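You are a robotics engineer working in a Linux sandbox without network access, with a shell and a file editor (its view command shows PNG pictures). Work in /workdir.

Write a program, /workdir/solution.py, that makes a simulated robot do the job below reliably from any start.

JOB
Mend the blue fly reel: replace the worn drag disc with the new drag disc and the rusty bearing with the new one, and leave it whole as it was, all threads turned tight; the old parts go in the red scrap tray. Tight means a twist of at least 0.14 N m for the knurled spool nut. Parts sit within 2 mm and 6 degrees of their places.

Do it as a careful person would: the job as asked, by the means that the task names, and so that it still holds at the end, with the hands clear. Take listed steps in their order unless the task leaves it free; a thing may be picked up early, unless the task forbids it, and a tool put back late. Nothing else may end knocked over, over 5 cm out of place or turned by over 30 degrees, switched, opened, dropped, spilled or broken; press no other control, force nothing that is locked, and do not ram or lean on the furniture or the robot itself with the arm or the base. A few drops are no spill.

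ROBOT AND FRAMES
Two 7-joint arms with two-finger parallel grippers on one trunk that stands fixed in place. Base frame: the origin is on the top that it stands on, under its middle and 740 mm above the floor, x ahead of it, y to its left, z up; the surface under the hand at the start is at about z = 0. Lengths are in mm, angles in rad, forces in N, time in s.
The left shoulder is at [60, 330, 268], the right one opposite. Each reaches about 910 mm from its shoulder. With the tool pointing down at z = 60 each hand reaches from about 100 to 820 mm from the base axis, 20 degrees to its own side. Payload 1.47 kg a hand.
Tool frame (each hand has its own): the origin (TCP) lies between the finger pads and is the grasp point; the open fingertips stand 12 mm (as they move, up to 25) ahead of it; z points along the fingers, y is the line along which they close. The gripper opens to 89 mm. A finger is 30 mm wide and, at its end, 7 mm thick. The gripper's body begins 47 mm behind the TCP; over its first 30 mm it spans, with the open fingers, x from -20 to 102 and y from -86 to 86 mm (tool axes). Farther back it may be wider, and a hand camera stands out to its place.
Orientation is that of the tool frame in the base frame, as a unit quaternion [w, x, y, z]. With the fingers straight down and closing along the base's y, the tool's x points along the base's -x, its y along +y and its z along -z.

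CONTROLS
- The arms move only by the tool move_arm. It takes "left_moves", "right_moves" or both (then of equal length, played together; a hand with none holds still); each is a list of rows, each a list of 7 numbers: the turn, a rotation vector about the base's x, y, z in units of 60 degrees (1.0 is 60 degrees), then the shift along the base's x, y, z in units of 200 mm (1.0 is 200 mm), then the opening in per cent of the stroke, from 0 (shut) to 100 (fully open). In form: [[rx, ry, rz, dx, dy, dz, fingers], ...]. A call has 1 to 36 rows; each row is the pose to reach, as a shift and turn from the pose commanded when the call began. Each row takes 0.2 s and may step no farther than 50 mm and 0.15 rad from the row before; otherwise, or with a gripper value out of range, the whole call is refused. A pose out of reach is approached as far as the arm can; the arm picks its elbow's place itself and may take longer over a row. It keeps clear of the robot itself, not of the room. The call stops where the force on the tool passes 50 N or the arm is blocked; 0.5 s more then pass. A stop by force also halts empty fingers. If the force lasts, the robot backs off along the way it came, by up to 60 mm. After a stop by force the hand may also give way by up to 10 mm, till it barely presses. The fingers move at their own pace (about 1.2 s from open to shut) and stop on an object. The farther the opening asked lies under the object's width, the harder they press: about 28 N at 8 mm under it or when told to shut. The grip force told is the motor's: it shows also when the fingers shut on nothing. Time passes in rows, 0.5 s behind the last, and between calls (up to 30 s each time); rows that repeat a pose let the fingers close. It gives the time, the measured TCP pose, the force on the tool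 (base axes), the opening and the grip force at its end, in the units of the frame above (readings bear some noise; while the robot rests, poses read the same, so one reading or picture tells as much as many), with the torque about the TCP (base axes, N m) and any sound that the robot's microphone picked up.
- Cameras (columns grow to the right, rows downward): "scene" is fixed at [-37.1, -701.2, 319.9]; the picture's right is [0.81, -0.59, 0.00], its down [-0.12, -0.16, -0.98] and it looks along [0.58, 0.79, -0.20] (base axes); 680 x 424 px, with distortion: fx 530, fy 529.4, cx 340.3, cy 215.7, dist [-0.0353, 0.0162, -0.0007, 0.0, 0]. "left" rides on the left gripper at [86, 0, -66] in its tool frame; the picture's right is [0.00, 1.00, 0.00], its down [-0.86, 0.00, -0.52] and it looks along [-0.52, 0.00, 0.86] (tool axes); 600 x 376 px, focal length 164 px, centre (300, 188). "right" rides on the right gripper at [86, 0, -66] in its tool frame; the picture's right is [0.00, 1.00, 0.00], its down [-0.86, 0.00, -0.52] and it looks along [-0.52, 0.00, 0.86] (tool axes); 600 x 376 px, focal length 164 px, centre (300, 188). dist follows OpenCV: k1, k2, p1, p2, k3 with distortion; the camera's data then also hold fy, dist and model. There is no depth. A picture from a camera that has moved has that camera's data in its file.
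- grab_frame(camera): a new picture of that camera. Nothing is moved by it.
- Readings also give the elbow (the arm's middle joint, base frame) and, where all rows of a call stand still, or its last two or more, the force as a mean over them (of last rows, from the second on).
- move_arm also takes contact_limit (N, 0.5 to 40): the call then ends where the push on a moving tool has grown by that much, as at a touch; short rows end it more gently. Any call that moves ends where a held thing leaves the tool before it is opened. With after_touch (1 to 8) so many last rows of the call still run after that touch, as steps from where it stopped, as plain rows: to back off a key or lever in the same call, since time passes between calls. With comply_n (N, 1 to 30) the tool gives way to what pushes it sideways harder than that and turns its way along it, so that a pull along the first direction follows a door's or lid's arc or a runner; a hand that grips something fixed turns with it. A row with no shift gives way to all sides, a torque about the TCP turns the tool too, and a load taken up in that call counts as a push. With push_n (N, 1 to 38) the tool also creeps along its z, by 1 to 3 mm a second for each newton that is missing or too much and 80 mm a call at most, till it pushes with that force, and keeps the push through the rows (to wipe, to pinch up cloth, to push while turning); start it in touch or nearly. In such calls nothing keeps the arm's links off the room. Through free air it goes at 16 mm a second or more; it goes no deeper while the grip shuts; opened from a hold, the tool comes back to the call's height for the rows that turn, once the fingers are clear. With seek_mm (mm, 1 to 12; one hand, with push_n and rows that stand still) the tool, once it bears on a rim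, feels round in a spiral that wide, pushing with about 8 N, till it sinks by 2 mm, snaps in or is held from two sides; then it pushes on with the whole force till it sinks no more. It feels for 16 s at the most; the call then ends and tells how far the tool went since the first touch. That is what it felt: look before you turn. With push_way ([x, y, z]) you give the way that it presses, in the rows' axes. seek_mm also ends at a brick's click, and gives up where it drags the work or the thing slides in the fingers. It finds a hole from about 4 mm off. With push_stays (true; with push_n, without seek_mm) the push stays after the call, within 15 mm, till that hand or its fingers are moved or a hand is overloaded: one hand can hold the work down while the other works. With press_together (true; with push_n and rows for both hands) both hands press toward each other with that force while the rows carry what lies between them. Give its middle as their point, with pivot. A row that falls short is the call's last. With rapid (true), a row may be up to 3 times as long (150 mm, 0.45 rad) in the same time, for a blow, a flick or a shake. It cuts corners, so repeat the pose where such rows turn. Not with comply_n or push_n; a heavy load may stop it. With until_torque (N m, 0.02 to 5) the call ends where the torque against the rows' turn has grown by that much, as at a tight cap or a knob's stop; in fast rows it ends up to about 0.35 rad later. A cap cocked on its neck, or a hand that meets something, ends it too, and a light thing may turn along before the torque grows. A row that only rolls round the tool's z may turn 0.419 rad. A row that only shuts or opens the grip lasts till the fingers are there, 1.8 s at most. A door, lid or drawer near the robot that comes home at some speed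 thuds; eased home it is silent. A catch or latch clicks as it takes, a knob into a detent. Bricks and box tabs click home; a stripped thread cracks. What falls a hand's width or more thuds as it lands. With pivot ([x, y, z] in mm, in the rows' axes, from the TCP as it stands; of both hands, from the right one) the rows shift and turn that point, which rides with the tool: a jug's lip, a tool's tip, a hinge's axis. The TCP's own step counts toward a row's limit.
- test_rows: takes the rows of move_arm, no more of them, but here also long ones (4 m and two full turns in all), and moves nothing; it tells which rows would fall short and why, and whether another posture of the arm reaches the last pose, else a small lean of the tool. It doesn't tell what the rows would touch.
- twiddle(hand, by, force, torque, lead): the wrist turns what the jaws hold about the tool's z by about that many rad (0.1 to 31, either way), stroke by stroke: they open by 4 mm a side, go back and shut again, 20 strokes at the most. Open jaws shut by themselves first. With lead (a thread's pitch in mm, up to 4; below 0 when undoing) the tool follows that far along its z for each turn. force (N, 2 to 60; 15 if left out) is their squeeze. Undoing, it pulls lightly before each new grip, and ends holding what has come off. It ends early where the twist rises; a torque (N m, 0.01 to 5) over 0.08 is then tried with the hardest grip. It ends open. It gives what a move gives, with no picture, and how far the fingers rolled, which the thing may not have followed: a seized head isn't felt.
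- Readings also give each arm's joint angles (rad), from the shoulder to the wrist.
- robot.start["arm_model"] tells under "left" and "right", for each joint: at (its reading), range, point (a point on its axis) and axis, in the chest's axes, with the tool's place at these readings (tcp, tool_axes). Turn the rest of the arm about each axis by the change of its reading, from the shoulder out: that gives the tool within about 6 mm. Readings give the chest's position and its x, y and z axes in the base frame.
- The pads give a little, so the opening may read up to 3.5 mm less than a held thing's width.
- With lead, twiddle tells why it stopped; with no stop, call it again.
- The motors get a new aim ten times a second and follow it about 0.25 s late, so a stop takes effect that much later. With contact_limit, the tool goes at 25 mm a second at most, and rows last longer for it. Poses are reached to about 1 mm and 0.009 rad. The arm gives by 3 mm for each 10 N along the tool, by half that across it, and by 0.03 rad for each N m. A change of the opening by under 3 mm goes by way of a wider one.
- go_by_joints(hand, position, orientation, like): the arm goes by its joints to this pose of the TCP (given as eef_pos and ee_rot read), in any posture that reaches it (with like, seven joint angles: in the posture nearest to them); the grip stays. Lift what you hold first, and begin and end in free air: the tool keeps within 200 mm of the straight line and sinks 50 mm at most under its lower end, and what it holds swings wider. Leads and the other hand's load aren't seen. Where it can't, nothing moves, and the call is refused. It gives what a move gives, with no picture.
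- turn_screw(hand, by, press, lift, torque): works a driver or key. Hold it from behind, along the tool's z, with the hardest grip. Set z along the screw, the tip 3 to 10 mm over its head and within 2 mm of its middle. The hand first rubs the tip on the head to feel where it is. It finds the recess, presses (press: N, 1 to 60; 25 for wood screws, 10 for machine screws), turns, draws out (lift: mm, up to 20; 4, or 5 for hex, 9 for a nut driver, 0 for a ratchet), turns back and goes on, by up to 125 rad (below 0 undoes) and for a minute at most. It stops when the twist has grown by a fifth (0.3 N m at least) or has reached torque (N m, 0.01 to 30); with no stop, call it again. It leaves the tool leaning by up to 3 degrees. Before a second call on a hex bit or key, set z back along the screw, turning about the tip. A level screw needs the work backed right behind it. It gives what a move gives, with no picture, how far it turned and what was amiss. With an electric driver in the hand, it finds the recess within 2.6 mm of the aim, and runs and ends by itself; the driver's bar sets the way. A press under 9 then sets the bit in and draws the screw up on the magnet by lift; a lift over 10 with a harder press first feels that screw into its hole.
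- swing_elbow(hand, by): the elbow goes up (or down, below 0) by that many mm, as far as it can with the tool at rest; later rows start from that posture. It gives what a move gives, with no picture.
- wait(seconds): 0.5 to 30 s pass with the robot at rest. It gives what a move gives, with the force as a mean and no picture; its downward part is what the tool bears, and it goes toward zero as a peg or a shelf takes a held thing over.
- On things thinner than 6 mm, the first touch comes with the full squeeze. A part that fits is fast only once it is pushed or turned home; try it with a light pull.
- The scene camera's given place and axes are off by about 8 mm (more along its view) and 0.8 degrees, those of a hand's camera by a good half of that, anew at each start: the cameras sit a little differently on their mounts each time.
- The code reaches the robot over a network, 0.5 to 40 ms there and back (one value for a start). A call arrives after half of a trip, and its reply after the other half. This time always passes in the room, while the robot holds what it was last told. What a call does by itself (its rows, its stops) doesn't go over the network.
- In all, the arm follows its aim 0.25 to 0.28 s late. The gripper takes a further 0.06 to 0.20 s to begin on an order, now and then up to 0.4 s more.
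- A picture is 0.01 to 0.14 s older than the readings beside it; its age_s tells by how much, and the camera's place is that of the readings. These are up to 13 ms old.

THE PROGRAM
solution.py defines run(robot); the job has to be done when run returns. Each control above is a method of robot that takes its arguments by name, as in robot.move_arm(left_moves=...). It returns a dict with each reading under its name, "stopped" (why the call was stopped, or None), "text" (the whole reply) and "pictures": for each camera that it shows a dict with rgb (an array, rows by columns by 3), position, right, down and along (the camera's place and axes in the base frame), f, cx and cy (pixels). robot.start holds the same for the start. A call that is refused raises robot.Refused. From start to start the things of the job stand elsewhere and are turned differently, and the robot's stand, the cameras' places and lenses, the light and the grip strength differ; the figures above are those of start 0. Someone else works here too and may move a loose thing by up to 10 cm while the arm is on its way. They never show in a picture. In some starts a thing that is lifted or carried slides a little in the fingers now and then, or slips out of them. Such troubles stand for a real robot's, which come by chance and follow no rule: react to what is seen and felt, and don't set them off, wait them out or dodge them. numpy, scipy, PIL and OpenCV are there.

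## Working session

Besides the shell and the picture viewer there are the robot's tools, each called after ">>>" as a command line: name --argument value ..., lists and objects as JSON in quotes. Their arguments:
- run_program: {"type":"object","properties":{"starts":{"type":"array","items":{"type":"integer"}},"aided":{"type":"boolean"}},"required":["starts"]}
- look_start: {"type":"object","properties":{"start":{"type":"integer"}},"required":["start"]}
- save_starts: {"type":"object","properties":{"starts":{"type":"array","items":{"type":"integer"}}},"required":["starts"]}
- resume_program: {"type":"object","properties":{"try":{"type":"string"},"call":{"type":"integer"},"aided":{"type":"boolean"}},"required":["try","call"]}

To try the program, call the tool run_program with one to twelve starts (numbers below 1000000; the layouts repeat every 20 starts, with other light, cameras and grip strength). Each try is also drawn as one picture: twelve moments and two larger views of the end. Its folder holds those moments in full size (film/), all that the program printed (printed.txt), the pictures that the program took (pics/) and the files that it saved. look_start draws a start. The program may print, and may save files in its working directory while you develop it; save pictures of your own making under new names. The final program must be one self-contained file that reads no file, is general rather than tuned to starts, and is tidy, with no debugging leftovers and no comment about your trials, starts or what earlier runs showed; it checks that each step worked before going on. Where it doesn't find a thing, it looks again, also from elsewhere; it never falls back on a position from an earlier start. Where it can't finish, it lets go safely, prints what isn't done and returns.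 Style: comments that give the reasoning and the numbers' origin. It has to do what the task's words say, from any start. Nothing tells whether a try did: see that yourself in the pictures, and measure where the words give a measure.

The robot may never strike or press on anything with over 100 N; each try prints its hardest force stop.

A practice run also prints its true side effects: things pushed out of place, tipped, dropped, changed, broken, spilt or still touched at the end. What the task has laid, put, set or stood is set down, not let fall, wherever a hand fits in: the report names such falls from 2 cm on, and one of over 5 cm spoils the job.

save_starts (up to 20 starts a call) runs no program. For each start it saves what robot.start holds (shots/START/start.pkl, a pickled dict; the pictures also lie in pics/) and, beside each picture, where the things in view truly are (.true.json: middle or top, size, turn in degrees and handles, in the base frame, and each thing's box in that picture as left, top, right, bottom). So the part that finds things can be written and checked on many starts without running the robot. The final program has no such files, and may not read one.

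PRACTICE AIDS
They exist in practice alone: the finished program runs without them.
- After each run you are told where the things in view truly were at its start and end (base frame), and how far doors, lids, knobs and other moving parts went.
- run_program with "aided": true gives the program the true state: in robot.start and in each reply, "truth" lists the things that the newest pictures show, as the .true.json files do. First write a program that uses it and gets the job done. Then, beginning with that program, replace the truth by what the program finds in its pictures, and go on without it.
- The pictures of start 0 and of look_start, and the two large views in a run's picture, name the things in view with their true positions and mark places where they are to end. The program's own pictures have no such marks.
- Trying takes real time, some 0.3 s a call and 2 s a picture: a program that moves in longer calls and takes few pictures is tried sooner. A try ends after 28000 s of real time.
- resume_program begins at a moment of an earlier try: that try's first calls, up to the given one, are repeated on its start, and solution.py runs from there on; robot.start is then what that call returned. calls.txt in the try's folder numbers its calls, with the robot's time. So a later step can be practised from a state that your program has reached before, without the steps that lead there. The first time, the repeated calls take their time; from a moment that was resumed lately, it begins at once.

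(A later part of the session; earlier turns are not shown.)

```bash
cd /workdir; cat src/30_view.py src/40_find.py; cat dev/hook.py
```

```text
# -------------------------------------------------------------------------------------- pictures

class View:
    """A hand camera's picture.  Its colours are kept as logarithms relative to the table nearby,
    which takes out light and colour cast: lightness, warmth (red over blue) and greenness."""

    def __init__(self, picture, hand):
        self.hand, self.picture = hand, picture
        self.rgb = np.asarray(picture["rgb"], np.float32)
        axes = np.array([picture["right"], picture["down"], picture["along"]], float).T
        self.given_axes = Rotation.from_matrix(axes).as_matrix()
        self.centre = np.array([picture["cx"], picture["cy"]]) - 0.5
        red, green, blue = np.log(self.rgb + 6).transpose(2, 0, 1)
        self.colours = np.dstack([(red + green + blue) / 3, red - blue, green - (red + blue) / 2])
        self.table = self.bare_table()
        weight = self.table[..., None] + np.float32(1e-6)
        sums = np.dstack([self.colours * weight, weight])
        sums = ndimage.uniform_filter(sums, (91, 91, 1)) + 0.05 * sums.mean((0, 1))
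        self.colours -= sums[..., :3] / sums[..., 3:]

    def bare_table(self):
        """The pixels of the table: large, smooth and grey.  Paper is greyish too, but it is cut
        into small pieces by its print, and lighter."""
        smooth = cv2.GaussianBlur(self.colours, (0, 0), 1.3)
        slope = np.sqrt(sum(np.gradient(smooth, axis=k) ** 2 for k in (0, 1)).sum(-1))
        light, warm, green = smooth.transpose(2, 0, 1)
        grey = (slope < 0.035) & (np.abs(warm - 0.15) < 0.32) & (np.abs(green) < 0.1) & (light > 3.5)
        grey[305:] = False            # the gripper's own grey body
        labels, count = ndimage.label(ndimage.binary_opening(grey, iterations=2))
        if count == 0:
            return labels > 0
        sizes = np.bincount(labels.ravel())
        lightness = np.bincount(labels.ravel(), light.ravel()) / np.maximum(sizes, 1)
        sizes[0] = 0
        return ((sizes > 6000) & (np.abs(lightness - lightness[sizes.argmax()]) < 0.3))[labels]

    @property
    def position(self):
        return self.picture["position"] + self.given_axes @ self.hand.mount[:3]

    def project(self, points):
        """Columns and rows of points; far outside the picture for points behind the camera."""
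        axes = self.given_axes @ cv2.Rodrigues(self.hand.mount[3:])[0]
        seen = (points - self.position) @ axes
        ahead = seen[..., 2:]
        return np.where(ahead > 1, self.centre + self.picture["f"] * seen[..., :2] / np.maximum(ahead, 1), -1e4)

    def pixel_size(self, point):
        return max((point - self.position) @ self.given_axes[:, 2], 1.0) / self.picture["f"]

    def shows(self, points):
        return bool((np.abs(self.project(points) - self.centre) < self.centre - 2).all())

    def sample(self, image, points):
        """The image's values at a two-dimensional array of points."""
        return sample_pixels(image, self.project(points))


def match(colours, colour):
    """How well each of the colours fits a range of colour, from 0 to 1."""
    low, high = np.float32(colour).T
    inside = np.minimum(colours - low, high - colours) / np.float32([0.2, 0.15, 0.06])
    return np.clip(inside.min(-1) + 0.5, 0, 1)


def sample_pixels(image, pixels):
    return cv2.remap(np.float32(image), np.float32(np.clip(pixels, -1e4, 1e4)), None, cv2.INTER_LINEAR)


def grid(middle, half, cell):
    """A square of xy points; its rows run along x and its columns along y."""
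    steps = np.arange(-int(half / cell), int(half / cell) + 1) * cell
    return middle + np.stack(np.meshgrid(steps, steps, indexing="ij"), -1)


def rays(count):
    return unit(np.arange(count) * 2 * np.pi / count)


def ring_mean(field, inner, outer, cell):
    """For each cell of a grid, the field's mean over a ring round it."""
    radii = length(grid(0.0, outer + cell, cell))
    kernel = np.clip(np.minimum(radii - inner, outer - radii) / cell + 0.5, 0, 1)
    return cv2.filter2D(field, -1, kernel / kernel.sum(), borderType=cv2.BORDER_CONSTANT)


def board_outline(count=24):
    """Points on the edge of the board's top, in the reel's frame, and their outward directions."""
    corners = np.array([(BOARD_FRONT, -1), (BOARD_BACK, -1), (BOARD_BACK, 1), (BOARD_FRONT, 1)])
    corners[:, 1] *= BOARD_HALF_WIDTH
    sides = np.roll(corners, -1, 0) - corners
    points = (corners[:, None] + np.linspace(0.04, 0.96, count)[:, None] * sides[:, None]).reshape(-1, 2)
    outward = np.repeat(turned(sides / length(sides)[:, None], -np.pi / 2), count, 0)
    open_to_view = (outward[:, 0] < 0.5) | (np.abs(points[:, 1]) > 60)      # the block hides the rest
    return points[open_to_view], outward[open_to_view]


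def spot_reel(view):
    """The reel to a few mm, and a merit: a blue nut, with wood and then table round it."""
    cell = 3.0
    cells = grid(view.position[:2], 1.4 * view.position[2], cell)
    wood = match(view.colours, WOOD)
    blue = view.sample(match(view.colours, BLUE), at_height(cells, REEL_TOP - 5))
    merit = ((ring_mean(blue, 0, 13, cell) - ring_mean(blue, 20, 32, cell))
             * ring_mean(view.sample(wood, at_height(cells, BOARD_TOP)), 60, 85, cell)
             * ring_mean(view.sample(view.table, at_height(cells, 0.0)), 110, 130, cell))
    nut = cells.reshape(-1, 2)[merit.argmax()]
    # The nut stands off the board's middle, so the board's outline gives the reel's turn.
    points, outward = board_outline()
    middles = grid(nut, 9.0, 1.5).reshape(-1, 1, 2)
    rated = []
    for yaw in np.radians(np.arange(-180, 180, 2)):
        inside, outside = (view.sample(wood, at_height(middles + turned(points + k * outward, yaw), BOARD_TOP))
                           for k in (-3, 3))
        step = (inside - outside).mean(1)
        rated.append((step.max(), Place(middles[step.argmax(), 0], yaw)))
    return best(rated)


def trace_reel(view, reel, reach):
    """Finds the board's edge and the spool's blue line within reach pixels of where they belong.
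    Gives their points in the reel's frame, the pixels found, and the directions across them."""
    steps = np.arange(-reach - 2, reach + 2.1, 0.25)
    woodiness = view.rgb[..., 0] - 0.5 * view.rgb[..., 2]
    redness = np.log(view.rgb[..., 0] + 8)
    found = []
    for (points, outward), z, image, order in ((board_outline(), BOARD_TOP, -woodiness, 1),
                                               ((SPOOL_RING * rays(48), rays(48)), SPOOL_FACE, redness, 2)):
        pixels, beside = (view.project(at_height(reel.to_base(p), z))
                          for p in (points, points + 0.1 * turned(outward, np.pi / 2)))
        across = turned(beside - pixels, np.pi / 2) / length(beside - pixels)[:, None]
        profiles = sample_pixels(image, pixels[:, None] + steps[:, None] * across[:, None])
        strength = ndimage.gaussian_filter1d(profiles, 3, order=order)
        peak = strength[:, 8:-8].argmax(1) + 8
        before, top, after = (strength[np.arange(len(peak)), peak + k] for k in (-1, 0, 1))
        offset = steps[peak] + 0.125 * (before - after) / np.minimum(before - 2 * top + after, -1e-9)
        clear = (top >= np.maximum(before, after)) & (top > 0.3 * np.median(top))
        found.append((at_height(points, z)[clear], (pixels + offset[:, None] * across)[clear], across[clear]))
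    return [np.concatenate(column) for column in zip(*found)]


def calibrate(hand, views):
    """Fits the reel's place and the camera's mount to views from several sides.  A wrong mount
    makes the reel seem to move with the hand, which is what tells the two apart.  Gives the place
    and the typical misfit in pixels."""
    def misfits(values):
        hand.mount = values[3:] * MOUNT_SPREAD
        reel = Place(values[:2], values[2])
        return np.concatenate([
            ((view.project(at_height(reel.to_base(points[:, :2]), points[:, 2])) - pixels) * across).sum(1)
            for view, (points, pixels, across) in zip(views, traces)] + [0.2 * values[3:]])

    places = [spot_reel(view)[1] for view in views]
    values = np.array([*places[0].xy, places[0].yaw, *hand.mount / MOUNT_SPREAD])
    for reach in (5, 3, 2, 1.5):
        traces = [trace_reel(view, place, reach) for view, place in zip(views, places)]
        values = least_squares(misfits, values, loss="soft_l1" if reach == 5 else "cauchy",
                               f_scale=reach / 8, x_scale="jac").x
        places = [Place(values[:2], values[2])] * len(views)
    return places[0], np.median(np.abs(misfits(values)))


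def spot_tray(view):
    """The tray's place, if the whole of it is in view.  Its footprint is where the picture is red
    both at the table's height and at the rim's."""
    cell = 2.0
    cells = grid(view.position[:2], 1.4 * view.position[2], cell)
    red = ndimage.binary_fill_holes(ndimage.binary_closing(match(view.colours, RED) > 0.5, iterations=2))
    footprint = np.minimum(*(view.sample(red, at_height(cells, z)) for z in (TRAY_FLOOR, TRAY_RIM))) > 0.5
    labels, count = ndimage.label(footprint)
    if count == 0:
        return None
    largest = labels == np.bincount(labels[footprint]).argmax()
    middle, sides, angle = cv2.minAreaRect(np.float32(cells[largest]))
    if np.abs(np.sort(sides)[::-1] / 2 - TRAY_HALF).max() > 7:
        return None
    return Place(np.array(middle), np.radians(angle + 90 * (sides[1] > sides[0])))


def edge_steps(view, part, feet, askew=0.0, beyond=0.0):
    """The colour steps across a part's outline and rings, if its underside were at each of the
    feet.  The outline is, on each side, the edge that the camera sees farthest out."""
    around, edges, middle = rays(48), np.array(part.outline), feet.mean(0)
    camera = view.position - middle
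    outermost = edges[((edges[:, :1] - around @ camera[:2]) / (camera[2] - edges[:, 1:])).argmax(0)]
    circles = [at_height(outermost[:, :1] * around, outermost[:, 1])]
    circles += [at_height(radius * around, part.face) for radius in (edges[-1, 0], *part.rings)]
    pixel = view.pixel_size(middle)
    step = at_height(0.7 * pixel * turned(around, askew), 0.0)
    origins = feet[:, None] + at_height(beyond * pixel * around, 0.0)
    return np.stack([length(view.sample(view.rgb, origins + circle + step)
                            - view.sample(view.rgb, origins + circle - step)) for circle in circles], 1)


def fit_part(view, part, foot, reach):
    """Shifts a part's foot sideways by up to reach, till its edges fit."""
    coarse = 0.7 * view.pixel_size(foot)
    for half, cell in ((reach, coarse), (coarse, coarse / 6)):
        feet = foot + at_height(grid(0.0, half, cell).reshape(-1, 2), 0.0)
        foot = feet[np.sqrt(edge_steps(view, part, feet) + 5).mean((1, 2)).argmax()]
    return foot


def likeness(view, part, foot, sectors=slice(0, 4)):
    """From 0 to 1: how much of a round outline shows there, with the part's colours inside it and,
    if it lies on the table, grey outside.  Corners and shadows pass for half of a part, so of
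    eight sectors the four worst count, unless others are asked for."""
    def shares(colour, radii, z):
        points = foot + at_height(np.linspace(*radii, 5)[:, None, None] * rays(48), z)
        return match(view.sample(view.colours, points), colour).reshape(5, 8, 6).mean((0, 2))

    across, along, farther = (edge_steps(view, part, foot[None], *how)[0, 0]
                              for how in ((0.0, 0.0), (np.pi / 2, 0.0), (0.0, 2.0)))
    merits = np.clip((across - np.maximum(1.2 * along, 0.8 * farther)) / 4, 0, 1).reshape(8, 6).mean(1)
    for colour, radii, cover in part.bands:
        merits *= np.minimum(shares(colour, radii, part.face) / cover, 1)
    if foot[2] == 0:
        beside = part.radius + part.face / 2
        merits *= min(shares(GREY, (beside + 2, beside + 10), 0.0).mean() / 0.6, 1)
    return float(np.sort(merits)[sectors].mean())


def spot_part(view, part, level_at):
    """The places in view that look most like the part, each as its likeness and its foot."""
    cell = max(1.5, view.position[2] / 200)
    cells = grid(view.position[:2], 1.4 * view.position[2], cell)
    level = level_at(cells)
    colour, radii, _ = part.bands[0]
    coloured = view.sample(match(view.colours, colour), at_height(cells, level + part.face))
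    merit = ring_mean(coloured, *radii, cell) - ring_mean(coloured, part.radius + 2, part.radius + 9, cell)
    # A part on the table has table round it, unlike its picture on the leaflet.
    bare = ring_mean(view.sample(view.table, at_height(cells, 0.0)), part.radius + 14, part.radius + 26, cell)
    merit[(level == 0) & (bare < 0.4)] = 0
    peaks = np.argwhere((merit == ndimage.maximum_filter(merit, int(2 * part.radius / cell))) & (merit > 0.12))
    feet = [fit_part(view, part, at_height(cells[peak], level[peak]), 3 + part.radius / 6)
            for peak in sorted(map(tuple, peaks), key=lambda peak: -merit[peak])[:5]]
    return sorted(((likeness(view, part, foot), foot) for foot in feet), key=lambda pair: -pair[0])


def square_turn(view, disc):
    """The direction of the sides of a disc's square hole, and how plainly it shows.  The hole's
    corners reach into the steel hub, four times in a round."""
    angles = np.arange(72) * 2 * np.pi / 72
    hole, corners, hub = (view.sample(view.rgb[..., 2], disc.foot + at_height(
        np.linspace(*radii, 6)[:, None, None] * unit(angles), 7.0)) for radii in ((1, 4.5), (6.5, 9), (9, 10)))
    wave = (corners * np.exp(4j * angles)).mean() * np.sign(hub.mean() - hole.mean())
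    return np.angle(wave) / 4, abs(wave)


def spool_turn(view, spool):
    """The direction of the spool's black handle, which has the brass counterweight opposite."""
    angles = np.radians(np.arange(360))
    across = np.linspace(-3, 3, 5)[:, None, None]
    weight = view.sample(view.colours[..., 2], spool.foot + at_height(
        -(HANDLE_ORBIT + across) * unit(angles), spool.face + 3)).mean(0)
    handle = np.mean([view.sample(view.colours[..., 0], spool.foot + at_height(
        (HANDLE_ORBIT + across) * unit(angles), spool.face + up)) for up in (4, 10, 16)], (0, 1))
    return angles[ndimage.gaussian_filter1d(3 * weight - handle, 4, mode="wrap").argmax()]




# ================================================================= DEV HOOK (not in the final file)
import pickle as _pk, time as _time, traceback as _tb
_TN={'spool nut':'knurled spool nut','spool':'reel spool'}
_L=None; _S={'n':0,'truth':{},'rep':None,'calls':0,'clock':0}
def _log(*a):
    global _L
    if _L is None: _L=open('log.txt','w')
    print('[%d %.0f]'%(_S['calls'],_S['clock']),*a,file=_L,flush=True)
def _f(x,n=1): return np.round(np.asarray(x,float),n).tolist()
class _Robot:
    def __init__(s,r): s.r=r; s.start=r.start; s.Refused=r.Refused
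    def __getattr__(s,name):
        fn=getattr(s.r,name)
        def call(**kw):
            try: rep=fn(**kw)
            except s.r.Refused as e:
                _log('REFUSED',name,e); raise
            _S['calls']+=1; _S['clock']=rep.get('clock',_S['clock'])
            side=kw.get('hand') or kw.get('camera') or ('left' if 'left_moves' in kw else 'right')
            opt={k:(v if not isinstance(v,list) else len(v)) for k,v in kw.items() if k not in('hand',)}
            if name=='grab_frame':
                _S['truth']={t['name']:t for t in rep.get('truth') or []}
            elif name=='test_rows':
                if 'every row' not in rep['text']: _log('  test',rep['text'][-230:].replace('\n',' '))
            elif name!='wait':
                R=Rotation.from_quat(np.roll(rep[side+'_ee_rot'],-1)).apply([1,0,0])
                extra=[l for l in rep['text'].split('\n') if not l.startswith(('clock','left_','right_','chest','right joints','left joints','stopped'))]
                _log('  .',name,side[0],' '.join(f'{k[:7]}={v}' for k,v in opt.items()),rep[side+'_eef_pos'],'h%.0f'%np.degrees(angle_of(R)),'F',rep[side+'_ft_force'],'g',rep[side+'_finger_gap'],'el',_f(rep[side+'_elbow'],0),'j',_f(np.array(rep[side+'_joint angles'])[[0,1,2,6]]),rep['stopped'] or '',*extra)
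            return rep
        return call
_look0=Hand.look
def _look(self):
    v=_look0(self); _S['n']+=1; rp=_S['rep']
    P={k:x for k,x in v.picture.items() if k!='rgb'}
    P.update(png=cv2.imencode('.png',np.asarray(v.picture['rgb']))[1],truth=list(_S['truth'].values()),mount=self.mount.copy(),side=self.side,tcp=self.position,gap=self.gap,heading=self.pose.heading,
             held=rp.held.name if rp.held else None,hang=rp.hang,reel=rp.bench.reel and tuple(rp.bench.reel),tray=rp.bench.tray and tuple(rp.bench.tray),parts=[(p.name,p.on_spindle,p.xy,p.level) for p in rp.bench.parts],why=[f.name for f in _tb.extract_stack()[-8:-1] if f.name not in('w','_look','look','_clook')][-1])
    _pk.dump(P,open('v%03d.pkl'%_S['n'],'wb'))
    msg=''
    if rp.held:
        t=_S['truth'].get(_TN.get(rp.held.name,rp.held.name))
        if t: msg='HELD true offset %s dz %.1f tilt %s yaw %s'%(_f(turned(np.array(t['centre'][:2])-self.position[:2],-self.pose.heading)),t['foot_top_z'][0]-(self.position[2]-rp.hang),t['tilt'],t['yaw'])
    _log('PIC v%03d'%_S['n'],P['why'],msg)
    return v
Hand.look=_look
_clook0=Crew.look
def _clook(self,*a,**k):
    v=_clook0(self,*a,**k); out=[]
    for p in self.bench.parts:
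        t=_S['truth'].get(_TN.get(p.name,p.name))
        if p in self.seen: out.append(f"{p.name} {_f(p.foot,0)}"+(f" e{_f(p.xy-t['centre'][:2])}" if t else ' NO-TRUTH' if _S['truth'] else '')+(f" TILT{t['tilt']}" if t and t['tilt']>3 else ''))
        elif t and not p.on_spindle and p is not self.held and length(v.position[:2]-t['centre'][:2])<0.8*v.position[2]: out.append(f"(unseen {p.name} {t['centre']} t{t['tilt']})")
    if 'tray' in self.seen:
        t=_S['truth'].get('scrap tray'); out.append(f"tray {_f(self.bench.tray.xy,0)}"+(f" e{_f(self.bench.tray.xy-t['centre'][:2])}" if t else ''))
    _log('   sees',' | '.join(out)); return v
Crew.look=_clook
def _wrap(cls,name,after=None):
    fn=getattr(cls,name)
    def w(self,*a,**k):
        _log(name.upper(),self.hand.side,*[x.name if isinstance(x,Part) else _f(x,0) for x in a if isinstance(x,(Part,np.ndarray))])
        try: r=fn(self,*a,**k)
        except (Setback,GiveUp) as e:
            _log('!!',name,repr(e)); raise
        if after: after(self,r,*a)
        return r
    setattr(cls,name,w)
def _seated(self,v,part):
    f=fit_part(v,part,part.foot,2.0)
    _log('SEATED',part.name,'likeness %.2f'%likeness(v,part,f,slice(2,8)),[(n[:9],t['centre'][:2],t['foot_top_z'],t['yaw'],t['tilt']) for n,t in _S['truth'].items() if 'centre' in t and length(self.bench.reel.xy-t['centre'][:2])<50])
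for _n in ('put_aside','scrap','fit','screw_on','search','recover','pick','lay_aside','rest','present'): _wrap(Repair,_n)
_wrap(Repair,'measure_reel',lambda s,r:_log('REEL',_f(s.bench.reel.xy,2),_f(np.degrees(s.bench.reel.yaw),2),'mount',_f(s.hand.mount[:3]),_f(np.degrees(s.hand.mount[3:]),2)))
_wrap(Repair,'measure_turn',lambda s,r,p:_log('TURN',r,_f(np.degrees(p.yaw)),'true',_f(wrap((_S['truth'].get(p.name) or {'yaw':np.nan})['yaw'],90))))
_wrap(Repair,'check_seated',_seated)
_init0=Repair.__init__
def _init(self,robot): _init0(self,robot); _S['rep']=self
Repair.__init__=_init
_insist0=Repair.insist; _steps0=Repair.steps
def _insist(self,step,part):
    _log('STEP',part.name,'cpu %.0f'%_time.process_time())
    _pk.dump(dict(step=[(s.__name__ if 0 else i) for i,(_,s,p) in enumerate(_steps0(self)) if s==step and p is part][0],calls=_S['calls'],
        parts=[{k:getattr(p,k) for k in ('on_spindle','xy','level','yaw')} for p in self.bench.parts],
        reel=tuple(self.bench.reel),tray=tuple(self.bench.tray),bare=np.packbits(self.bench.bare),mounts=[h.mount for h in self.hands],side=self.hand.side,handle=self.handle,nut=self.nut_threaded),open('state%04d.pkl'%_S['calls'],'wb'))
    return _insist0(self,step,part)
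Repair.insist=_insist
_run0=run
def run(robot):
    _S['truth']={t['name']:t for t in robot.start.get('truth') or []}
    try: _run0(_Robot(robot))
    except Exception:
        _log(_tb.format_exc()); print('CRASH',_tb.format_exc()[-300:])
    finally:
        b=_S['rep'].bench; cv2.imwrite('map.png',np.dstack([b.bare*255,np.clip(b.from_tall*2,0,255),(b.from_tall<=0)*255]).astype(np.uint8)[::-1,::-1]); _log('END cpu %.0f'%_time.process_time())
```

```bash
cd /workdir; grep -c 'joint 1 at its end' runs/01*/log.txt; grep -h 'at its end' runs/01[123]*/log.txt | sed 's/.*\(joint [0-9] at its end\).*/\1/' | sort | uniq -c; cat dev/seg; grep -n 'joint 1 at its end' runs/012_start3/log.txt | head -3 | cut -c1-400
```

```text
runs/010_start1/log.txt:0
runs/010_start15/log.txt:0
runs/010_start3/log.txt:0
runs/010_start9/log.txt:0
runs/011_start0/log.txt:0
runs/011_start10/log.txt:0
runs/011_start13/log.txt:0
runs/011_start19/log.txt:0
runs/011_start2/log.txt:0
runs/011_start3/log.txt:0
runs/011_start38/log.txt:0
runs/011_start4/log.txt:0
runs/011_start5/log.txt:0
runs/011_start6/log.txt:0
runs/011_start7/log.txt:0
runs/011_start8/log.txt:0
runs/012_start13/log.txt:0
runs/012_start19/log.txt:0
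runs/012_start2/log.txt:0
runs/012_start3/log.txt:28
runs/012_start38/log.txt:0
runs/012_start5/log.txt:0
runs/012_start6/log.txt:0
runs/012_start7/log.txt:0
runs/013_start3/log.txt:0
runs/014_start3/log.txt:0
runs/015_start38/log.txt:0
      1 [224 546]   test right hand would fall short: row 24, 25 (row 24: joint 2, 4 at its end (1 is at the shoulder); short by 9.0 mm and 0.0 rad; another posture of the arm reaches the last pose)
      1 [225 546]   test right hand would fall short: row 30 (row 30: joint 2, 4 at its end (1 is at the shoulder); short by 38.0 mm and 0.0 rad; another posture of the arm reaches the last pose)
      1 [226 546]   test right hand would fall short: row 30 (row 30: joint 2, 4 at its end (1 is at the shoulder); short by 37.0 mm and 0.0 rad; another posture of the arm reaches the last pose)
      1 [227 546]   test right hand would fall short: row 30 (row 30: joint 2, 4 at its end (1 is at the shoulder); short by 38.0 mm and 0.0 rad; another posture of the arm reaches the last pose)
      1 [228 546]   test right hand would fall short: row 30 (row 30: joint 2, 4 at its end (1 is at the shoulder); short by 38.0 mm and 0.0 rad; another posture of the arm reaches the last pose)
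      1 [229 546]   test right hand would fall short: row 30 (row 30: joint 2, 4 at its end (1 is at the shoulder); short by 38.0 mm and 0.0 rad; another posture of the arm reaches the last pose)
      1 [230 546]   test right hand would fall short: row 30 (row 30: joint 2, 4 at its end (1 is at the shoulder); short by 39.0 mm and 0.0 rad; another posture of the arm reaches the last pose)
      1 [231 546]   test right hand would fall short: row 30 (row 30: joint 2, 4 at its end (1 is at the shoulder); short by 39.0 mm and 0.0 rad; another posture of the arm reaches the last pose)
      1 [232 546]   test right hand would fall short: row 24, 25 (row 24: joint 2, 4 at its end (1 is at the shoulder); short by 9.0 mm and 0.0 rad; another posture of the arm reaches the last pose)
      1 [233 546]   test right hand would fall short: row 30 (row 30: joint 2, 4 at its end (1 is at the shoulder); short by 38.0 mm and 0.0 rad; another posture of the arm reaches the last pose)
      1 [234 546]   test right hand would fall short: row 30 (row 30: joint 2, 4 at its end (1 is at the shoulder); short by 38.0 mm and 0.0 rad; another posture of the arm reaches the last pose)
      1 [235 546]   test right hand would fall short: row 30 (row 30: joint 2, 4 at its end (1 is at the shoulder); short by 38.0 mm and 0.0 rad; another posture of the arm reaches the last pose)
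      1 [236 546]   test right hand would fall short: row 30 (row 30: joint 2, 4 at its end (1 is at the shoulder); short by 39.0 mm and 0.0 rad; another posture of the arm reaches the last pose)
      1 [237 546]   test right hand would fall short: row 30 (row 30: joint 2, 4 at its end (1 is at the shoulder); short by 38.0 mm and 0.0 rad; another posture of the arm reaches the last pose)
      1 [238 546]   test right hand would fall short: row 30 (row 30: joint 2, 4 at its end (1 is at the shoulder); short by 39.0 mm and 0.0 rad; another posture of the arm reaches the last pose)
      1 [239 546]   test right hand would fall short: row 30 (row 30: joint 2, 4 at its end (1 is at the shoulder); short by 39.0 mm and 0.0 rad; another posture of the arm reaches the last pose)
      1 [240 546]   test right hand would fall short: row 24, 25 (row 24: joint 2, 4 at its end (1 is at the shoulder); short by 9.0 mm and 0.0 rad; another posture of the arm reaches the last pose)
      1 [241 546]   test right hand would fall short: row 27, 28 (row 27: joint 2, 4 at its end (1 is at the shoulder); short by 9.0 mm and 0.0 rad; another posture of the arm reaches the last pose)
      1 [242 546]   test right hand would fall short: row 27, 28 (row 27: joint 2, 4 at its end (1 is at the shoulder); short by 9.0 mm and 0.0 rad; another posture of the arm reaches the last pose)
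      1 [246 546]   test right hand would fall short: row 30 (row 30: joint 2, 4 at its end (1 is at the shoulder); short by 39.0 mm and 0.0 rad; another posture of the arm reaches the last pose)
      1 [247 546]   test right hand would fall short: row 30 (row 30: joint 2, 4 at its end (1 is at the shoulder); short by 39.0 mm and 0.0 rad; another posture of the arm reaches the last pose)
      1 [248 546]   test right hand would fall short: row 30 (row 30: joint 2, 4 at its end (1 is at the shoulder); short by 41.0 mm and 0.0 rad; another posture of the arm reaches the last pose)
      1 [249 546]   test right hand would fall short: row 30 (row 30: joint 2, 4 at its end (1 is at the shoulder); short by 41.0 mm and 0.0 rad; another posture of the arm reaches the last pose)
      1 [250 546]   test right hand would fall short: row 30 (row 30: joint 2, 4 at its end (1 is at the shoulder); short by 40.0 mm and 0.0 rad; another posture of the arm reaches the last pose)
      1 [251 546]   test right hand would fall short: row 30 (row 30: joint 2, 4 at its end (1 is at the shoulder); short by 40.0 mm and 0.0 rad; another posture of the arm reaches the last pose)
      1 [252 546]   test right hand would fall short: row 30 (row 30: joint 2, 4 at its end (1 is at the shoulder); short by 40.0 mm and 0.0 rad; another posture of the arm reaches the last pose)
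      1 [253 546]   test right hand would fall short: row 30 (row 30: joint 2, 4 at its end (1 is at the shoulder); short by 38.0 mm and 0.0 rad; another posture of the arm reaches the last pose)
      1 [254 546]   test right hand would fall short: row 30 (row 30: joint 2, 4 at its end (1 is at the shoulder); short by 40.0 mm and 0.0 rad; another posture of the arm reaches the last pose)
      1 [255 546]   test right hand would fall short: row 30 (row 30: joint 2, 4 at its end (1 is at the shoulder); short by 40.0 mm and 0.0 rad; another posture of the arm reaches the last pose)
      1 [256 546]   test right hand would fall short: row 30 (row 30: joint 2, 4 at its end (1 is at the shoulder); short by 46.0 mm and 0.0 rad; another posture of the arm reaches the last pose)
      1 [257 546]   test right hand would fall short: row 30 (row 30: joint 2, 4 at its end (1 is at the shoulder); short by 46.0 mm and 0.0 rad; another posture of the arm reaches the last pose)
      1 [258 546]   test right hand would fall short: row 30 (row 30: joint 2, 4 at its end (1 is at the shoulder); short by 46.0 mm and 0.0 rad; another posture of the arm reaches the last pose)
      1 [259 546]   test right hand would fall short: row 30 (row 30: joint 2, 4 at its end (1 is at the shoulder); short by 44.0 mm and 0.0 rad; another posture of the arm reaches the last pose)
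      1 [260 546]   test right hand would fall short: row 24, 25 (row 24: joint 2, 4 at its end (1 is at the shoulder); short by 9.0 mm and 0.0 rad; another posture of the arm reaches the last pose)
      1 [261 546]   test right hand would fall short: row 26, 27 (row 26: joint 2, 4 at its end (1 is at the shoulder); short by 9.0 mm and 0.0 rad; another posture of the arm reaches the last pose)
      1 [262 546]   test right hand would fall short: row 26, 27 (row 26: joint 2, 4 at its end (1 is at the shoulder); short by 9.0 mm and 0.0 rad; another posture of the arm reaches the last pose)
      1 [263 546]   test right hand would fall short: row 30 (row 30: joint 2, 4 at its end (1 is at the shoulder); short by 38.0 mm and 0.0 rad; another posture of the arm reaches the last pose)
      1 [264 546]   test right hand would fall short: row 30 (row 30: joint 2, 4 at its end (1 is at the shoulder); short by 38.0 mm and 0.0 rad; another posture of the arm reaches the last pose)
      1 [265 546]   test right hand would fall short: row 30 (row 30: joint 2, 4 at its end (1 is at the shoulder); short by 38.0 mm and 0.0 rad; another posture of the arm reaches the last pose)
      1 [266 546]   test right hand would fall short: row 30 (row 30: joint 2, 4 at its end (1 is at the shoulder); short by 39.0 mm and 0.0 rad; another posture of the arm reaches the last pose)
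      1 [267 546]   test right hand would fall short: row 30 (row 30: joint 2, 4 at its end (1 is at the shoulder); short by 39.0 mm and 0.0 rad; another posture of the arm reaches the last pose)
      1 [268 546]   test right hand would fall short: row 24, 25 (row 24: joint 2, 4 at its end (1 is at the shoulder); short by 9.0 mm and 0.0 rad; another posture of the arm reaches the last pose)
      1 [269 546]   test right hand would fall short: row 25, 26 (row 25: joint 2, 4 at its end (1 is at the shoulder); short by 8.0 mm and 0.0 rad; another posture of the arm reaches the last pose)
      1 [270 546]   test right hand would fall short: row 25, 26 (row 25: joint 2, 4 at its end (1 is at the shoulder); short by 9.0 mm and 0.0 rad; another posture of the arm reaches the last pose)
      1 [271 546]   test right hand would fall short: row 30 (row 30: joint 2, 4 at its end (1 is at the shoulder); short by 38.0 mm and 0.0 rad; another posture of the arm reaches the last pose)
      1 [272 546]   test right hand would fall short: row 30 (row 30: joint 2, 4 at its end (1 is at the shoulder); short by 38.0 mm and 0.0 rad; another posture of the arm reaches the last pose)
      1 [273 546]   test right hand would fall short: row 30 (row 30: joint 2, 4 at its end (1 is at the shoulder); short by 38.0 mm and 0.0 rad; another posture of the arm reaches the last pose)
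      1 [274 546]   test right hand would fall short: row 30 (row 30: joint 2, 4 at its end (1 is at the shoulder); short by 39.0 mm and 0.0 rad; another posture of the arm reaches the last pose)
      1 [275 546]   test right hand would fall short: row 30 (row 30: joint 2, 4 at its end (1 is at the shoulder); short by 39.0 mm and 0.0 rad; another posture of the arm reaches the last pose)
      1 [276 546]   test right hand would fall short: row 24, 25 (row 24: joint 2, 4 at its end (1 is at the shoulder); short by 9.0 mm and 0.0 rad; another posture of the arm reaches the last pose)
      1 [277 546]   test right hand would fall short: row 28, 29 (row 28: joint 2, 4 at its end (1 is at the shoulder); short by 11.0 mm and 0.0 rad; another posture of the arm reaches the last pose)
      1 [278 546]   test right hand would fall short: row 28, 29 (row 28: joint 2, 4 at its end (1 is at the shoulder); short by 11.0 mm and 0.0 rad; another posture of the arm reaches the last pose)
      1 [279 546]   test right hand would fall short: row 30 (row 30: joint 2, 4 at its end (1 is at the shoulder); short by 38.0 mm and 0.0 rad; another posture of the arm reaches the last pose)
      1 [280 546]   test right hand would fall short: row 30 (row 30: joint 2, 4 at its end (1 is at the shoulder); short by 38.0 mm and 0.0 rad; another posture of the arm reaches the last pose)
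      1 [281 546]   test right hand would fall short: row 30 (row 30: joint 2, 4 at its end (1 is at the shoulder); short by 38.0 mm and 0.0 rad; another posture of the arm reaches the last pose)
      1 [282 546]   test right hand would fall short: row 30 (row 30: joint 2, 4 at its end (1 is at the shoulder); short by 39.0 mm and 0.0 rad; another posture of the arm reaches the last pose)
      1 [283 546]   test right hand would fall short: row 30 (row 30: joint 2, 4 at its end (1 is at the shoulder); short by 39.0 mm and 0.0 rad; another posture of the arm reaches the last pose)
      1 [284 546]   test right hand would fall short: row 30 (row 30: joint 2, 4 at its end (1 is at the shoulder); short by 41.0 mm and 0.0 rad; another posture of the arm reaches the last pose)
      1 [285 546]   test right hand would fall short: row 30 (row 30: joint 2, 4 at its end (1 is at the shoulder); short by 41.0 mm and 0.0 rad; another posture of the arm reaches the last pose)
      1 [286 546]   test right hand would fall short: row 30 (row 30: joint 2, 4 at its end (1 is at the shoulder); short by 41.0 mm and 0.0 rad; another posture of the arm reaches the last pose)
      1 [287 546]   test right hand would fall short: row 30 (row 30: joint 2, 4 at its end (1 is at the shoulder); short by 41.0 mm and 0.0 rad; another posture of the arm reaches the last pose)
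      1 [288 546]   test right hand would fall short: row 30 (row 30: joint 2, 4 at its end (1 is at the shoulder); short by 41.0 mm and 0.0 rad; another posture of the arm reaches the last pose)
      1 [289 546]   test right hand would fall short: row 30 (row 30: joint 2, 4 at its end (1 is at the shoulder); short by 45.0 mm and 0.0 rad; another posture of the arm reaches the last pose)
      1 [290 546]   test right hand would fall short: row 30 (row 30: joint 2, 4 at its end (1 is at the shoulder); short by 41.0 mm and 0.0 rad; another posture of the arm reaches the last pose)
      1 [291 546]   test right hand would fall short: row 30 (row 30: joint 2, 4 at its end (1 is at the shoulder); short by 40.0 mm and 0.0 rad; another posture of the arm reaches the last pose)
      1 [292 546]   test right hand would fall short: row 30 (row 30: joint 2, 4 at its end (1 is at the shoulder); short by 40.0 mm and 0.0 rad; another posture of the arm reaches the last pose)
      1 [293 546]   test right hand would fall short: row 30 (row 30: joint 2, 4 at its end (1 is at the shoulder); short by 41.0 mm and 0.0 rad; another posture of the arm reaches the last pose)
      1 [294 546]   test right hand would fall short: row 30 (row 30: joint 2, 4 at its end (1 is at the shoulder); short by 41.0 mm and 0.0 rad; another posture of the arm reaches the last pose)
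      1 [295 546]   test right hand would fall short: row 30 (row 30: joint 2, 4 at its end (1 is at the shoulder); short by 41.0 mm and 0.0 rad; another posture of the arm reaches the last pose)
      1 [296 546]   test right hand would fall short: row 30 (row 30: joint 2, 4 at its end (1 is at the shoulder); short by 40.0 mm and 0.0 rad; another posture of the arm reaches the last pose)
      1 [297 546]   test right hand would fall short: row 30 (row 30: joint 2, 4 at its end (1 is at the shoulder); short by 40.0 mm and 0.0 rad; another posture of the arm reaches the last pose)
      1 [298 546]   test right hand would fall short: row 30 (row 30: joint 2, 4 at its end (1 is at the shoulder); short by 41.0 mm and 0.0 rad; another posture of the arm reaches the last pose)
      1 [299 546]   test right hand would fall short: row 30 (row 30: joint 2, 4 at its end (1 is at the shoulder); short by 41.0 mm and 0.0 rad; another posture of the arm reaches the last pose)
< truncated lines 101-196 >
... mm and 0.0 rad; no clear posture reaches the last pose from here; it does with the tool turned by [-0.227, -0.14, 0.0] rad about the base axes)
      1 [490 833]   test right hand would fall short: row 21, 22, 23 (row 21: joint 2, 4 at its end (1 is at the shoulder); short by 29.0 mm and 0.0 rad; another posture of the arm reaches the last pose)
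      1 [496 833]   test right hand would fall short: row 29, 30 (row 29: joint 2, 4 at its end (1 is at the shoulder); short by 30.0 mm and 0.0 rad; another posture of the arm reaches the last pose)
      1 [497 833]   test right hand would fall short: row 21, 22, 23 (row 21: joint 2, 4 at its end (1 is at the shoulder); short by 29.0 mm and 0.0 rad; another posture of the arm reaches the last pose)
      1 [503 833]   test right hand would fall short: row 29, 30 (row 29: joint 2, 4 at its end (1 is at the shoulder); short by 30.0 mm and 0.0 rad; another posture of the arm reaches the last pose)
      1 [512 833]   test right hand would fall short: row 21, 22, 23 (row 21: joint 2, 4 at its end (1 is at the shoulder); short by 29.0 mm and 0.0 rad; another posture of the arm reaches the last pose)
      1 [518 833]   test right hand would fall short: row 29, 30 (row 29: joint 2, 4 at its end (1 is at the shoulder); short by 33.0 mm and 0.0 rad; another posture of the arm reaches the last pose)
      1 [519 833]   test right hand would fall short: row 21, 22, 23 (row 21: joint 2, 4 at its end (1 is at the shoulder); short by 29.0 mm and 0.0 rad; another posture of the arm reaches the last pose)
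      1 [523 833]   test right hand would fall short: row 29, 30 (row 29: joint 2, 4 at its end (1 is at the shoulder); short by 31.0 mm and 0.0 rad; another posture of the arm reaches the last pose)
      1 [527 833]   test : row 21, 22, 23 (row 21: joint 2, 4 at its end (1 is at the shoulder); short by 29.0 mm and 0.0 rad; no clear posture reaches the last pose from here; it does with the tool turned by [-0.227, -0.122, 0.0] rad about the base axes)
      1 [528 833]   test right hand would fall short: row 21, 22, 23 (row 21: joint 2, 4 at its end (1 is at the shoulder); short by 29.0 mm and 0.0 rad; another posture of the arm reaches the last pose)
      1 [529 833]   test right hand would fall short: row 27, 28, 29 (row 27: joint 2, 4 at its end (1 is at the shoulder); short by 31.0 mm and 0.0 rad; another posture of the arm reaches the last pose)
      1 [531 833]   test right hand would fall short: row 28, 29, 30 (row 28: joint 2, 4 at its end (1 is at the shoulder); short by 32.0 mm and 0.0 rad; another posture of the arm reaches the last pose)
      1 [532 833]   test right hand would fall short: row 28, 29, 30 (row 28: joint 2, 4 at its end (1 is at the shoulder); short by 32.0 mm and 0.0 rad; another posture of the arm reaches the last pose)
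      1 [533 833]   test right hand would fall short: row 28, 29, 30 (row 28: joint 2, 4 at its end (1 is at the shoulder); short by 32.0 mm and 0.0 rad; another posture of the arm reaches the last pose)
      1 [534 833]   test right hand would fall short: row 29, 30 (row 29: joint 2, 4 at its end (1 is at the shoulder); short by 31.0 mm and 0.0 rad; another posture of the arm reaches the last pose)
      1 [535 833]   test right hand would fall short: row 29, 30 (row 29: joint 2, 4 at its end (1 is at the shoulder); short by 31.0 mm and 0.0 rad; another posture of the arm reaches the last pose)
      1 [536 833]   test t: row 21, 22, 23 (row 21: joint 2, 4 at its end (1 is at the shoulder); short by 29.0 mm and 0.0 rad; no clear posture reaches the last pose from here; it does with the tool turned by [-0.14, -0.227, 0.0] rad about the base axes)
      1 [537 833]   test right hand would fall short: row 21, 22, 23 (row 21: joint 2, 4 at its end (1 is at the shoulder); short by 29.0 mm and 0.0 rad; another posture of the arm reaches the last pose)
      1 [538 833]   test right hand would fall short: row 29, 30 (row 29: joint 2, 4 at its end (1 is at the shoulder); short by 30.0 mm and 0.0 rad; another posture of the arm reaches the last pose)
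      1 [539 833]   test right hand would fall short: row 29, 30 (row 29: joint 2, 4 at its end (1 is at the shoulder); short by 30.0 mm and 0.0 rad; another posture of the arm reaches the last pose)
      1 [540 833]   test right hand would fall short: row 29, 30 (row 29: joint 2, 4 at its end (1 is at the shoulder); short by 31.0 mm and 0.0 rad; another posture of the arm reaches the last pose)
      1 [541 833]   test right hand would fall short: row 29, 30 (row 29: joint 2, 4 at its end (1 is at the shoulder); short by 31.0 mm and 0.0 rad; another posture of the arm reaches the last pose)
      1 [542 833]   test right hand would fall short: row 29, 30 (row 29: joint 2, 4 at its end (1 is at the shoulder); short by 31.0 mm and 0.0 rad; another posture of the arm reaches the last pose)
      1 [543 833]   test right hand would fall short: row 28, 29, 30 (row 28: joint 2, 4 at its end (1 is at the shoulder); short by 4.0 mm and 0.0 rad; another posture of the arm reaches the last pose)
      1 [545 833]   test rt: row 23, 24, 25 (row 23: joint 2, 4 at its end (1 is at the shoulder); short by 30.0 mm and 0.0 rad; no clear posture reaches the last pose from here; it does with the tool turned by [-0.227, 0.14, 0.0] rad about the base axes)
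      1 [549 833]   test right hand would fall short: row 20, 21, 22, 23 (row 20: joint 4, 7 at its end (1 is at the shoulder); short by 8.0 mm and 0.017 rad; another posture of the arm reaches the last pose)
      1 [553 833]   test right hand would fall short: row 28, 29, 30 (row 28: joint 4, 7 at its end (1 is at the shoulder); short by 10.0 mm and 0.0 rad; another posture of the arm reaches the last pose)
      1 [557 833]   test hort: row 29, 30 (row 29: joint 2, 4 at its end (1 is at the shoulder); short by 30.0 mm and 0.0 rad; no clear posture reaches the last pose from here; it does with the tool turned by [-0.227, -0.122, 0.0] rad about the base axes)
      1 [558 833]   test hort: row 29, 30 (row 29: joint 2, 4 at its end (1 is at the shoulder); short by 32.0 mm and 0.0 rad; no clear posture reaches the last pose from here; it does with the tool turned by [-0.192, -0.192, 0.0] rad about the base axes)
      1 [683 889]   test right hand would fall short: row 15, 16, 17 (row 15: joint 2, 4 at its end (1 is at the shoulder); short by 28.0 mm and 0.0 rad; another posture of the arm reaches the last pose)
      1 [685 889]   test right hand would fall short: row 15, 16, 17 (row 15: joint 2, 4 at its end (1 is at the shoulder); short by 28.0 mm and 0.0 rad; another posture of the arm reaches the last pose)
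      1 [686 889]   test right hand would fall short: row 15, 16, 17 (row 15: joint 2, 4 at its end (1 is at the shoulder); short by 28.0 mm and 0.0 rad; another posture of the arm reaches the last pose)
      1 [687 889]   test right hand would fall short: row 15, 16, 17 (row 15: joint 2, 4 at its end (1 is at the shoulder); short by 28.0 mm and 0.0 rad; another posture of the arm reaches the last pose)
      1 [688 889]   test right hand would fall short: row 15, 16, 17 (row 15: joint 2, 4 at its end (1 is at the shoulder); short by 28.0 mm and 0.0 rad; another posture of the arm reaches the last pose)
      1 [689 889]   test right hand would fall short: row 15, 16, 17 (row 15: joint 2, 4 at its end (1 is at the shoulder); short by 28.0 mm and 0.0 rad; another posture of the arm reaches the last pose)
      1 [693 889]   test right hand would fall short: row 28, 29, 30 (row 28: joint 2, 4 at its end (1 is at the shoulder); short by 32.0 mm and 0.0 rad; another posture of the arm reaches the last pose)
      1 [695 889]   test right hand would fall short: row 28, 29, 30 (row 28: joint 2, 4 at its end (1 is at the shoulder); short by 31.0 mm and 0.0 rad; another posture of the arm reaches the last pose)
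      1 [696 889]   test right hand would fall short: row 28, 29, 30 (row 28: joint 2, 4 at its end (1 is at the shoulder); short by 31.0 mm and 0.0 rad; another posture of the arm reaches the last pose)
      1 [697 889]   test right hand would fall short: row 28, 29, 30 (row 28: joint 2, 4 at its end (1 is at the shoulder); short by 31.0 mm and 0.0 rad; another posture of the arm reaches the last pose)
      1 [698 889]   test right hand would fall short: row 28, 29, 30 (row 28: joint 2, 4 at its end (1 is at the shoulder); short by 31.0 mm and 0.0 rad; another posture of the arm reaches the last pose)
      1 [699 889]   test right hand would fall short: row 28, 29, 30 (row 28: joint 2, 4 at its end (1 is at the shoulder); short by 31.0 mm and 0.0 rad; another posture of the arm reaches the last pose)
      1 [826 945]   test right hand would fall short: row 15, 16, 17 (row 15: joint 2, 4 at its end (1 is at the shoulder); short by 30.0 mm and 0.0 rad; another posture of the arm reaches the last pose)
      1 [828 945]   test right hand would fall short: row 15, 16, 17 (row 15: joint 2, 4 at its end (1 is at the shoulder); short by 30.0 mm and 0.0 rad; another posture of the arm reaches the last pose)
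      1 [829 945]   test right hand would fall short: row 15, 16, 17 (row 15: joint 2, 4 at its end (1 is at the shoulder); short by 30.0 mm and 0.0 rad; another posture of the arm reaches the last pose)
      1 [830 945]   test right hand would fall short: row 15, 16, 17 (row 15: joint 2, 4 at its end (1 is at the shoulder); short by 30.0 mm and 0.0 rad; another posture of the arm reaches the last pose)
      1 [831 945]   test right hand would fall short: row 15, 16, 17 (row 15: joint 2, 4 at its end (1 is at the shoulder); short by 30.0 mm and 0.0 rad; another posture of the arm reaches the last pose)
      1 [832 945]   test right hand would fall short: row 15, 16, 17 (row 15: joint 2, 4 at its end (1 is at the shoulder); short by 30.0 mm and 0.0 rad; another posture of the arm reaches the last pose)
      1 [836 945]   test right hand would fall short: row 28, 29, 30 (row 28: joint 2, 4 at its end (1 is at the shoulder); short by 32.0 mm and 0.0 rad; another posture of the arm reaches the last pose)
      1 [838 945]   test right hand would fall short: row 28, 29, 30 (row 28: joint 2, 4 at its end (1 is at the shoulder); short by 32.0 mm and 0.0 rad; another posture of the arm reaches the last pose)
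      1 [839 945]   test right hand would fall short: row 28, 29, 30 (row 28: joint 2, 4 at its end (1 is at the shoulder); short by 32.0 mm and 0.0 rad; another posture of the arm reaches the last pose)
      1 [840 945]   test right hand would fall short: row 28, 29, 30 (row 28: joint 2, 4 at its end (1 is at the shoulder); short by 32.0 mm and 0.0 rad; another posture of the arm reaches the last pose)
      1 [841 945]   test right hand would fall short: row 28, 29, 30 (row 28: joint 2, 4 at its end (1 is at the shoulder); short by 32.0 mm and 0.0 rad; another posture of the arm reaches the last pose)
      1 [842 945]   test right hand would fall short: row 28, 29, 30 (row 28: joint 2, 4 at its end (1 is at the shoulder); short by 32.0 mm and 0.0 rad; another posture of the arm reaches the last pose)
     28 joint 1 at its end
#!/bin/sh
# seg run from to [width]
awk -v a=$2 -v b=$3 '{n=substr($1,2)+0} n>=a&&n<=b' runs/$1/log.txt | grep -v '!! \(present\|fit\|put_aside\|screw\|scrap\)\|\] PIC .*[a-z] $\|PUT_ASIDE\|\] FIT\|PRESENT' | sed -E 's/; the commanded pose is now the measured one//; s/move_arm //; s/stopped in row/STOP/; s/ \((left|right) hand\)//; s/the force on the tool changed by as much as was asked/contact/; s/tool went since the first touch/went/; s/test .*\(row/test (/; s/; it does with.*//; s/the arm would //; s/ of the arm reaches the last pose//; s/ reaches the last pose from here//; s/(left_mo|right_m)=/n/; s/\.0([],])/\1/g' | awk '/ test /{k=$0; sub(/.*test \( [0-9]*:/,"",k); gsub(/short by [^;]*;/,"",k); c[k]++; next} {for(k in c) print "     test x" c[k] k; delete c; print} END{for(k in c) print "     test x" c[k] k}' | cut -c1-${4:-200}
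252:[250 670]   . move_arm l left_mo=1 [241.4, -122.2, 146.4] h165 F [0.4, 0.4, 0.0] g 32.8 el [294.0, 297.0, 452.0]  left hand out of reach, approached as far as the arm can: row 1 (row 1: joint 1 at its end (1 is at the shoulder); short by 34.0 mm and 0.0 rad)
258:[252 671]   test w 5, 6, 7, 8, 9, 10, 11, 12, 13, 14, 15, 16, 17, 18, 19, 20, 21, 22, 23, 24, 25, 26, 27, 28, 29, 30 (row 5: joint 1 at its end (1 is at the shoulder); short by 62.0 mm and 0.0 rad; another posture of the arm reaches the last pose)
259:[253 671]   test left hand would fall short: row 20, 21, 22, 23, 24, 25, 26, 27, 28, 29, 30 (row 20: joint 1 at its end (1 is at the shoulder); short by 3.0 mm and 0.122 rad; another posture of the arm reaches the last pose)
```

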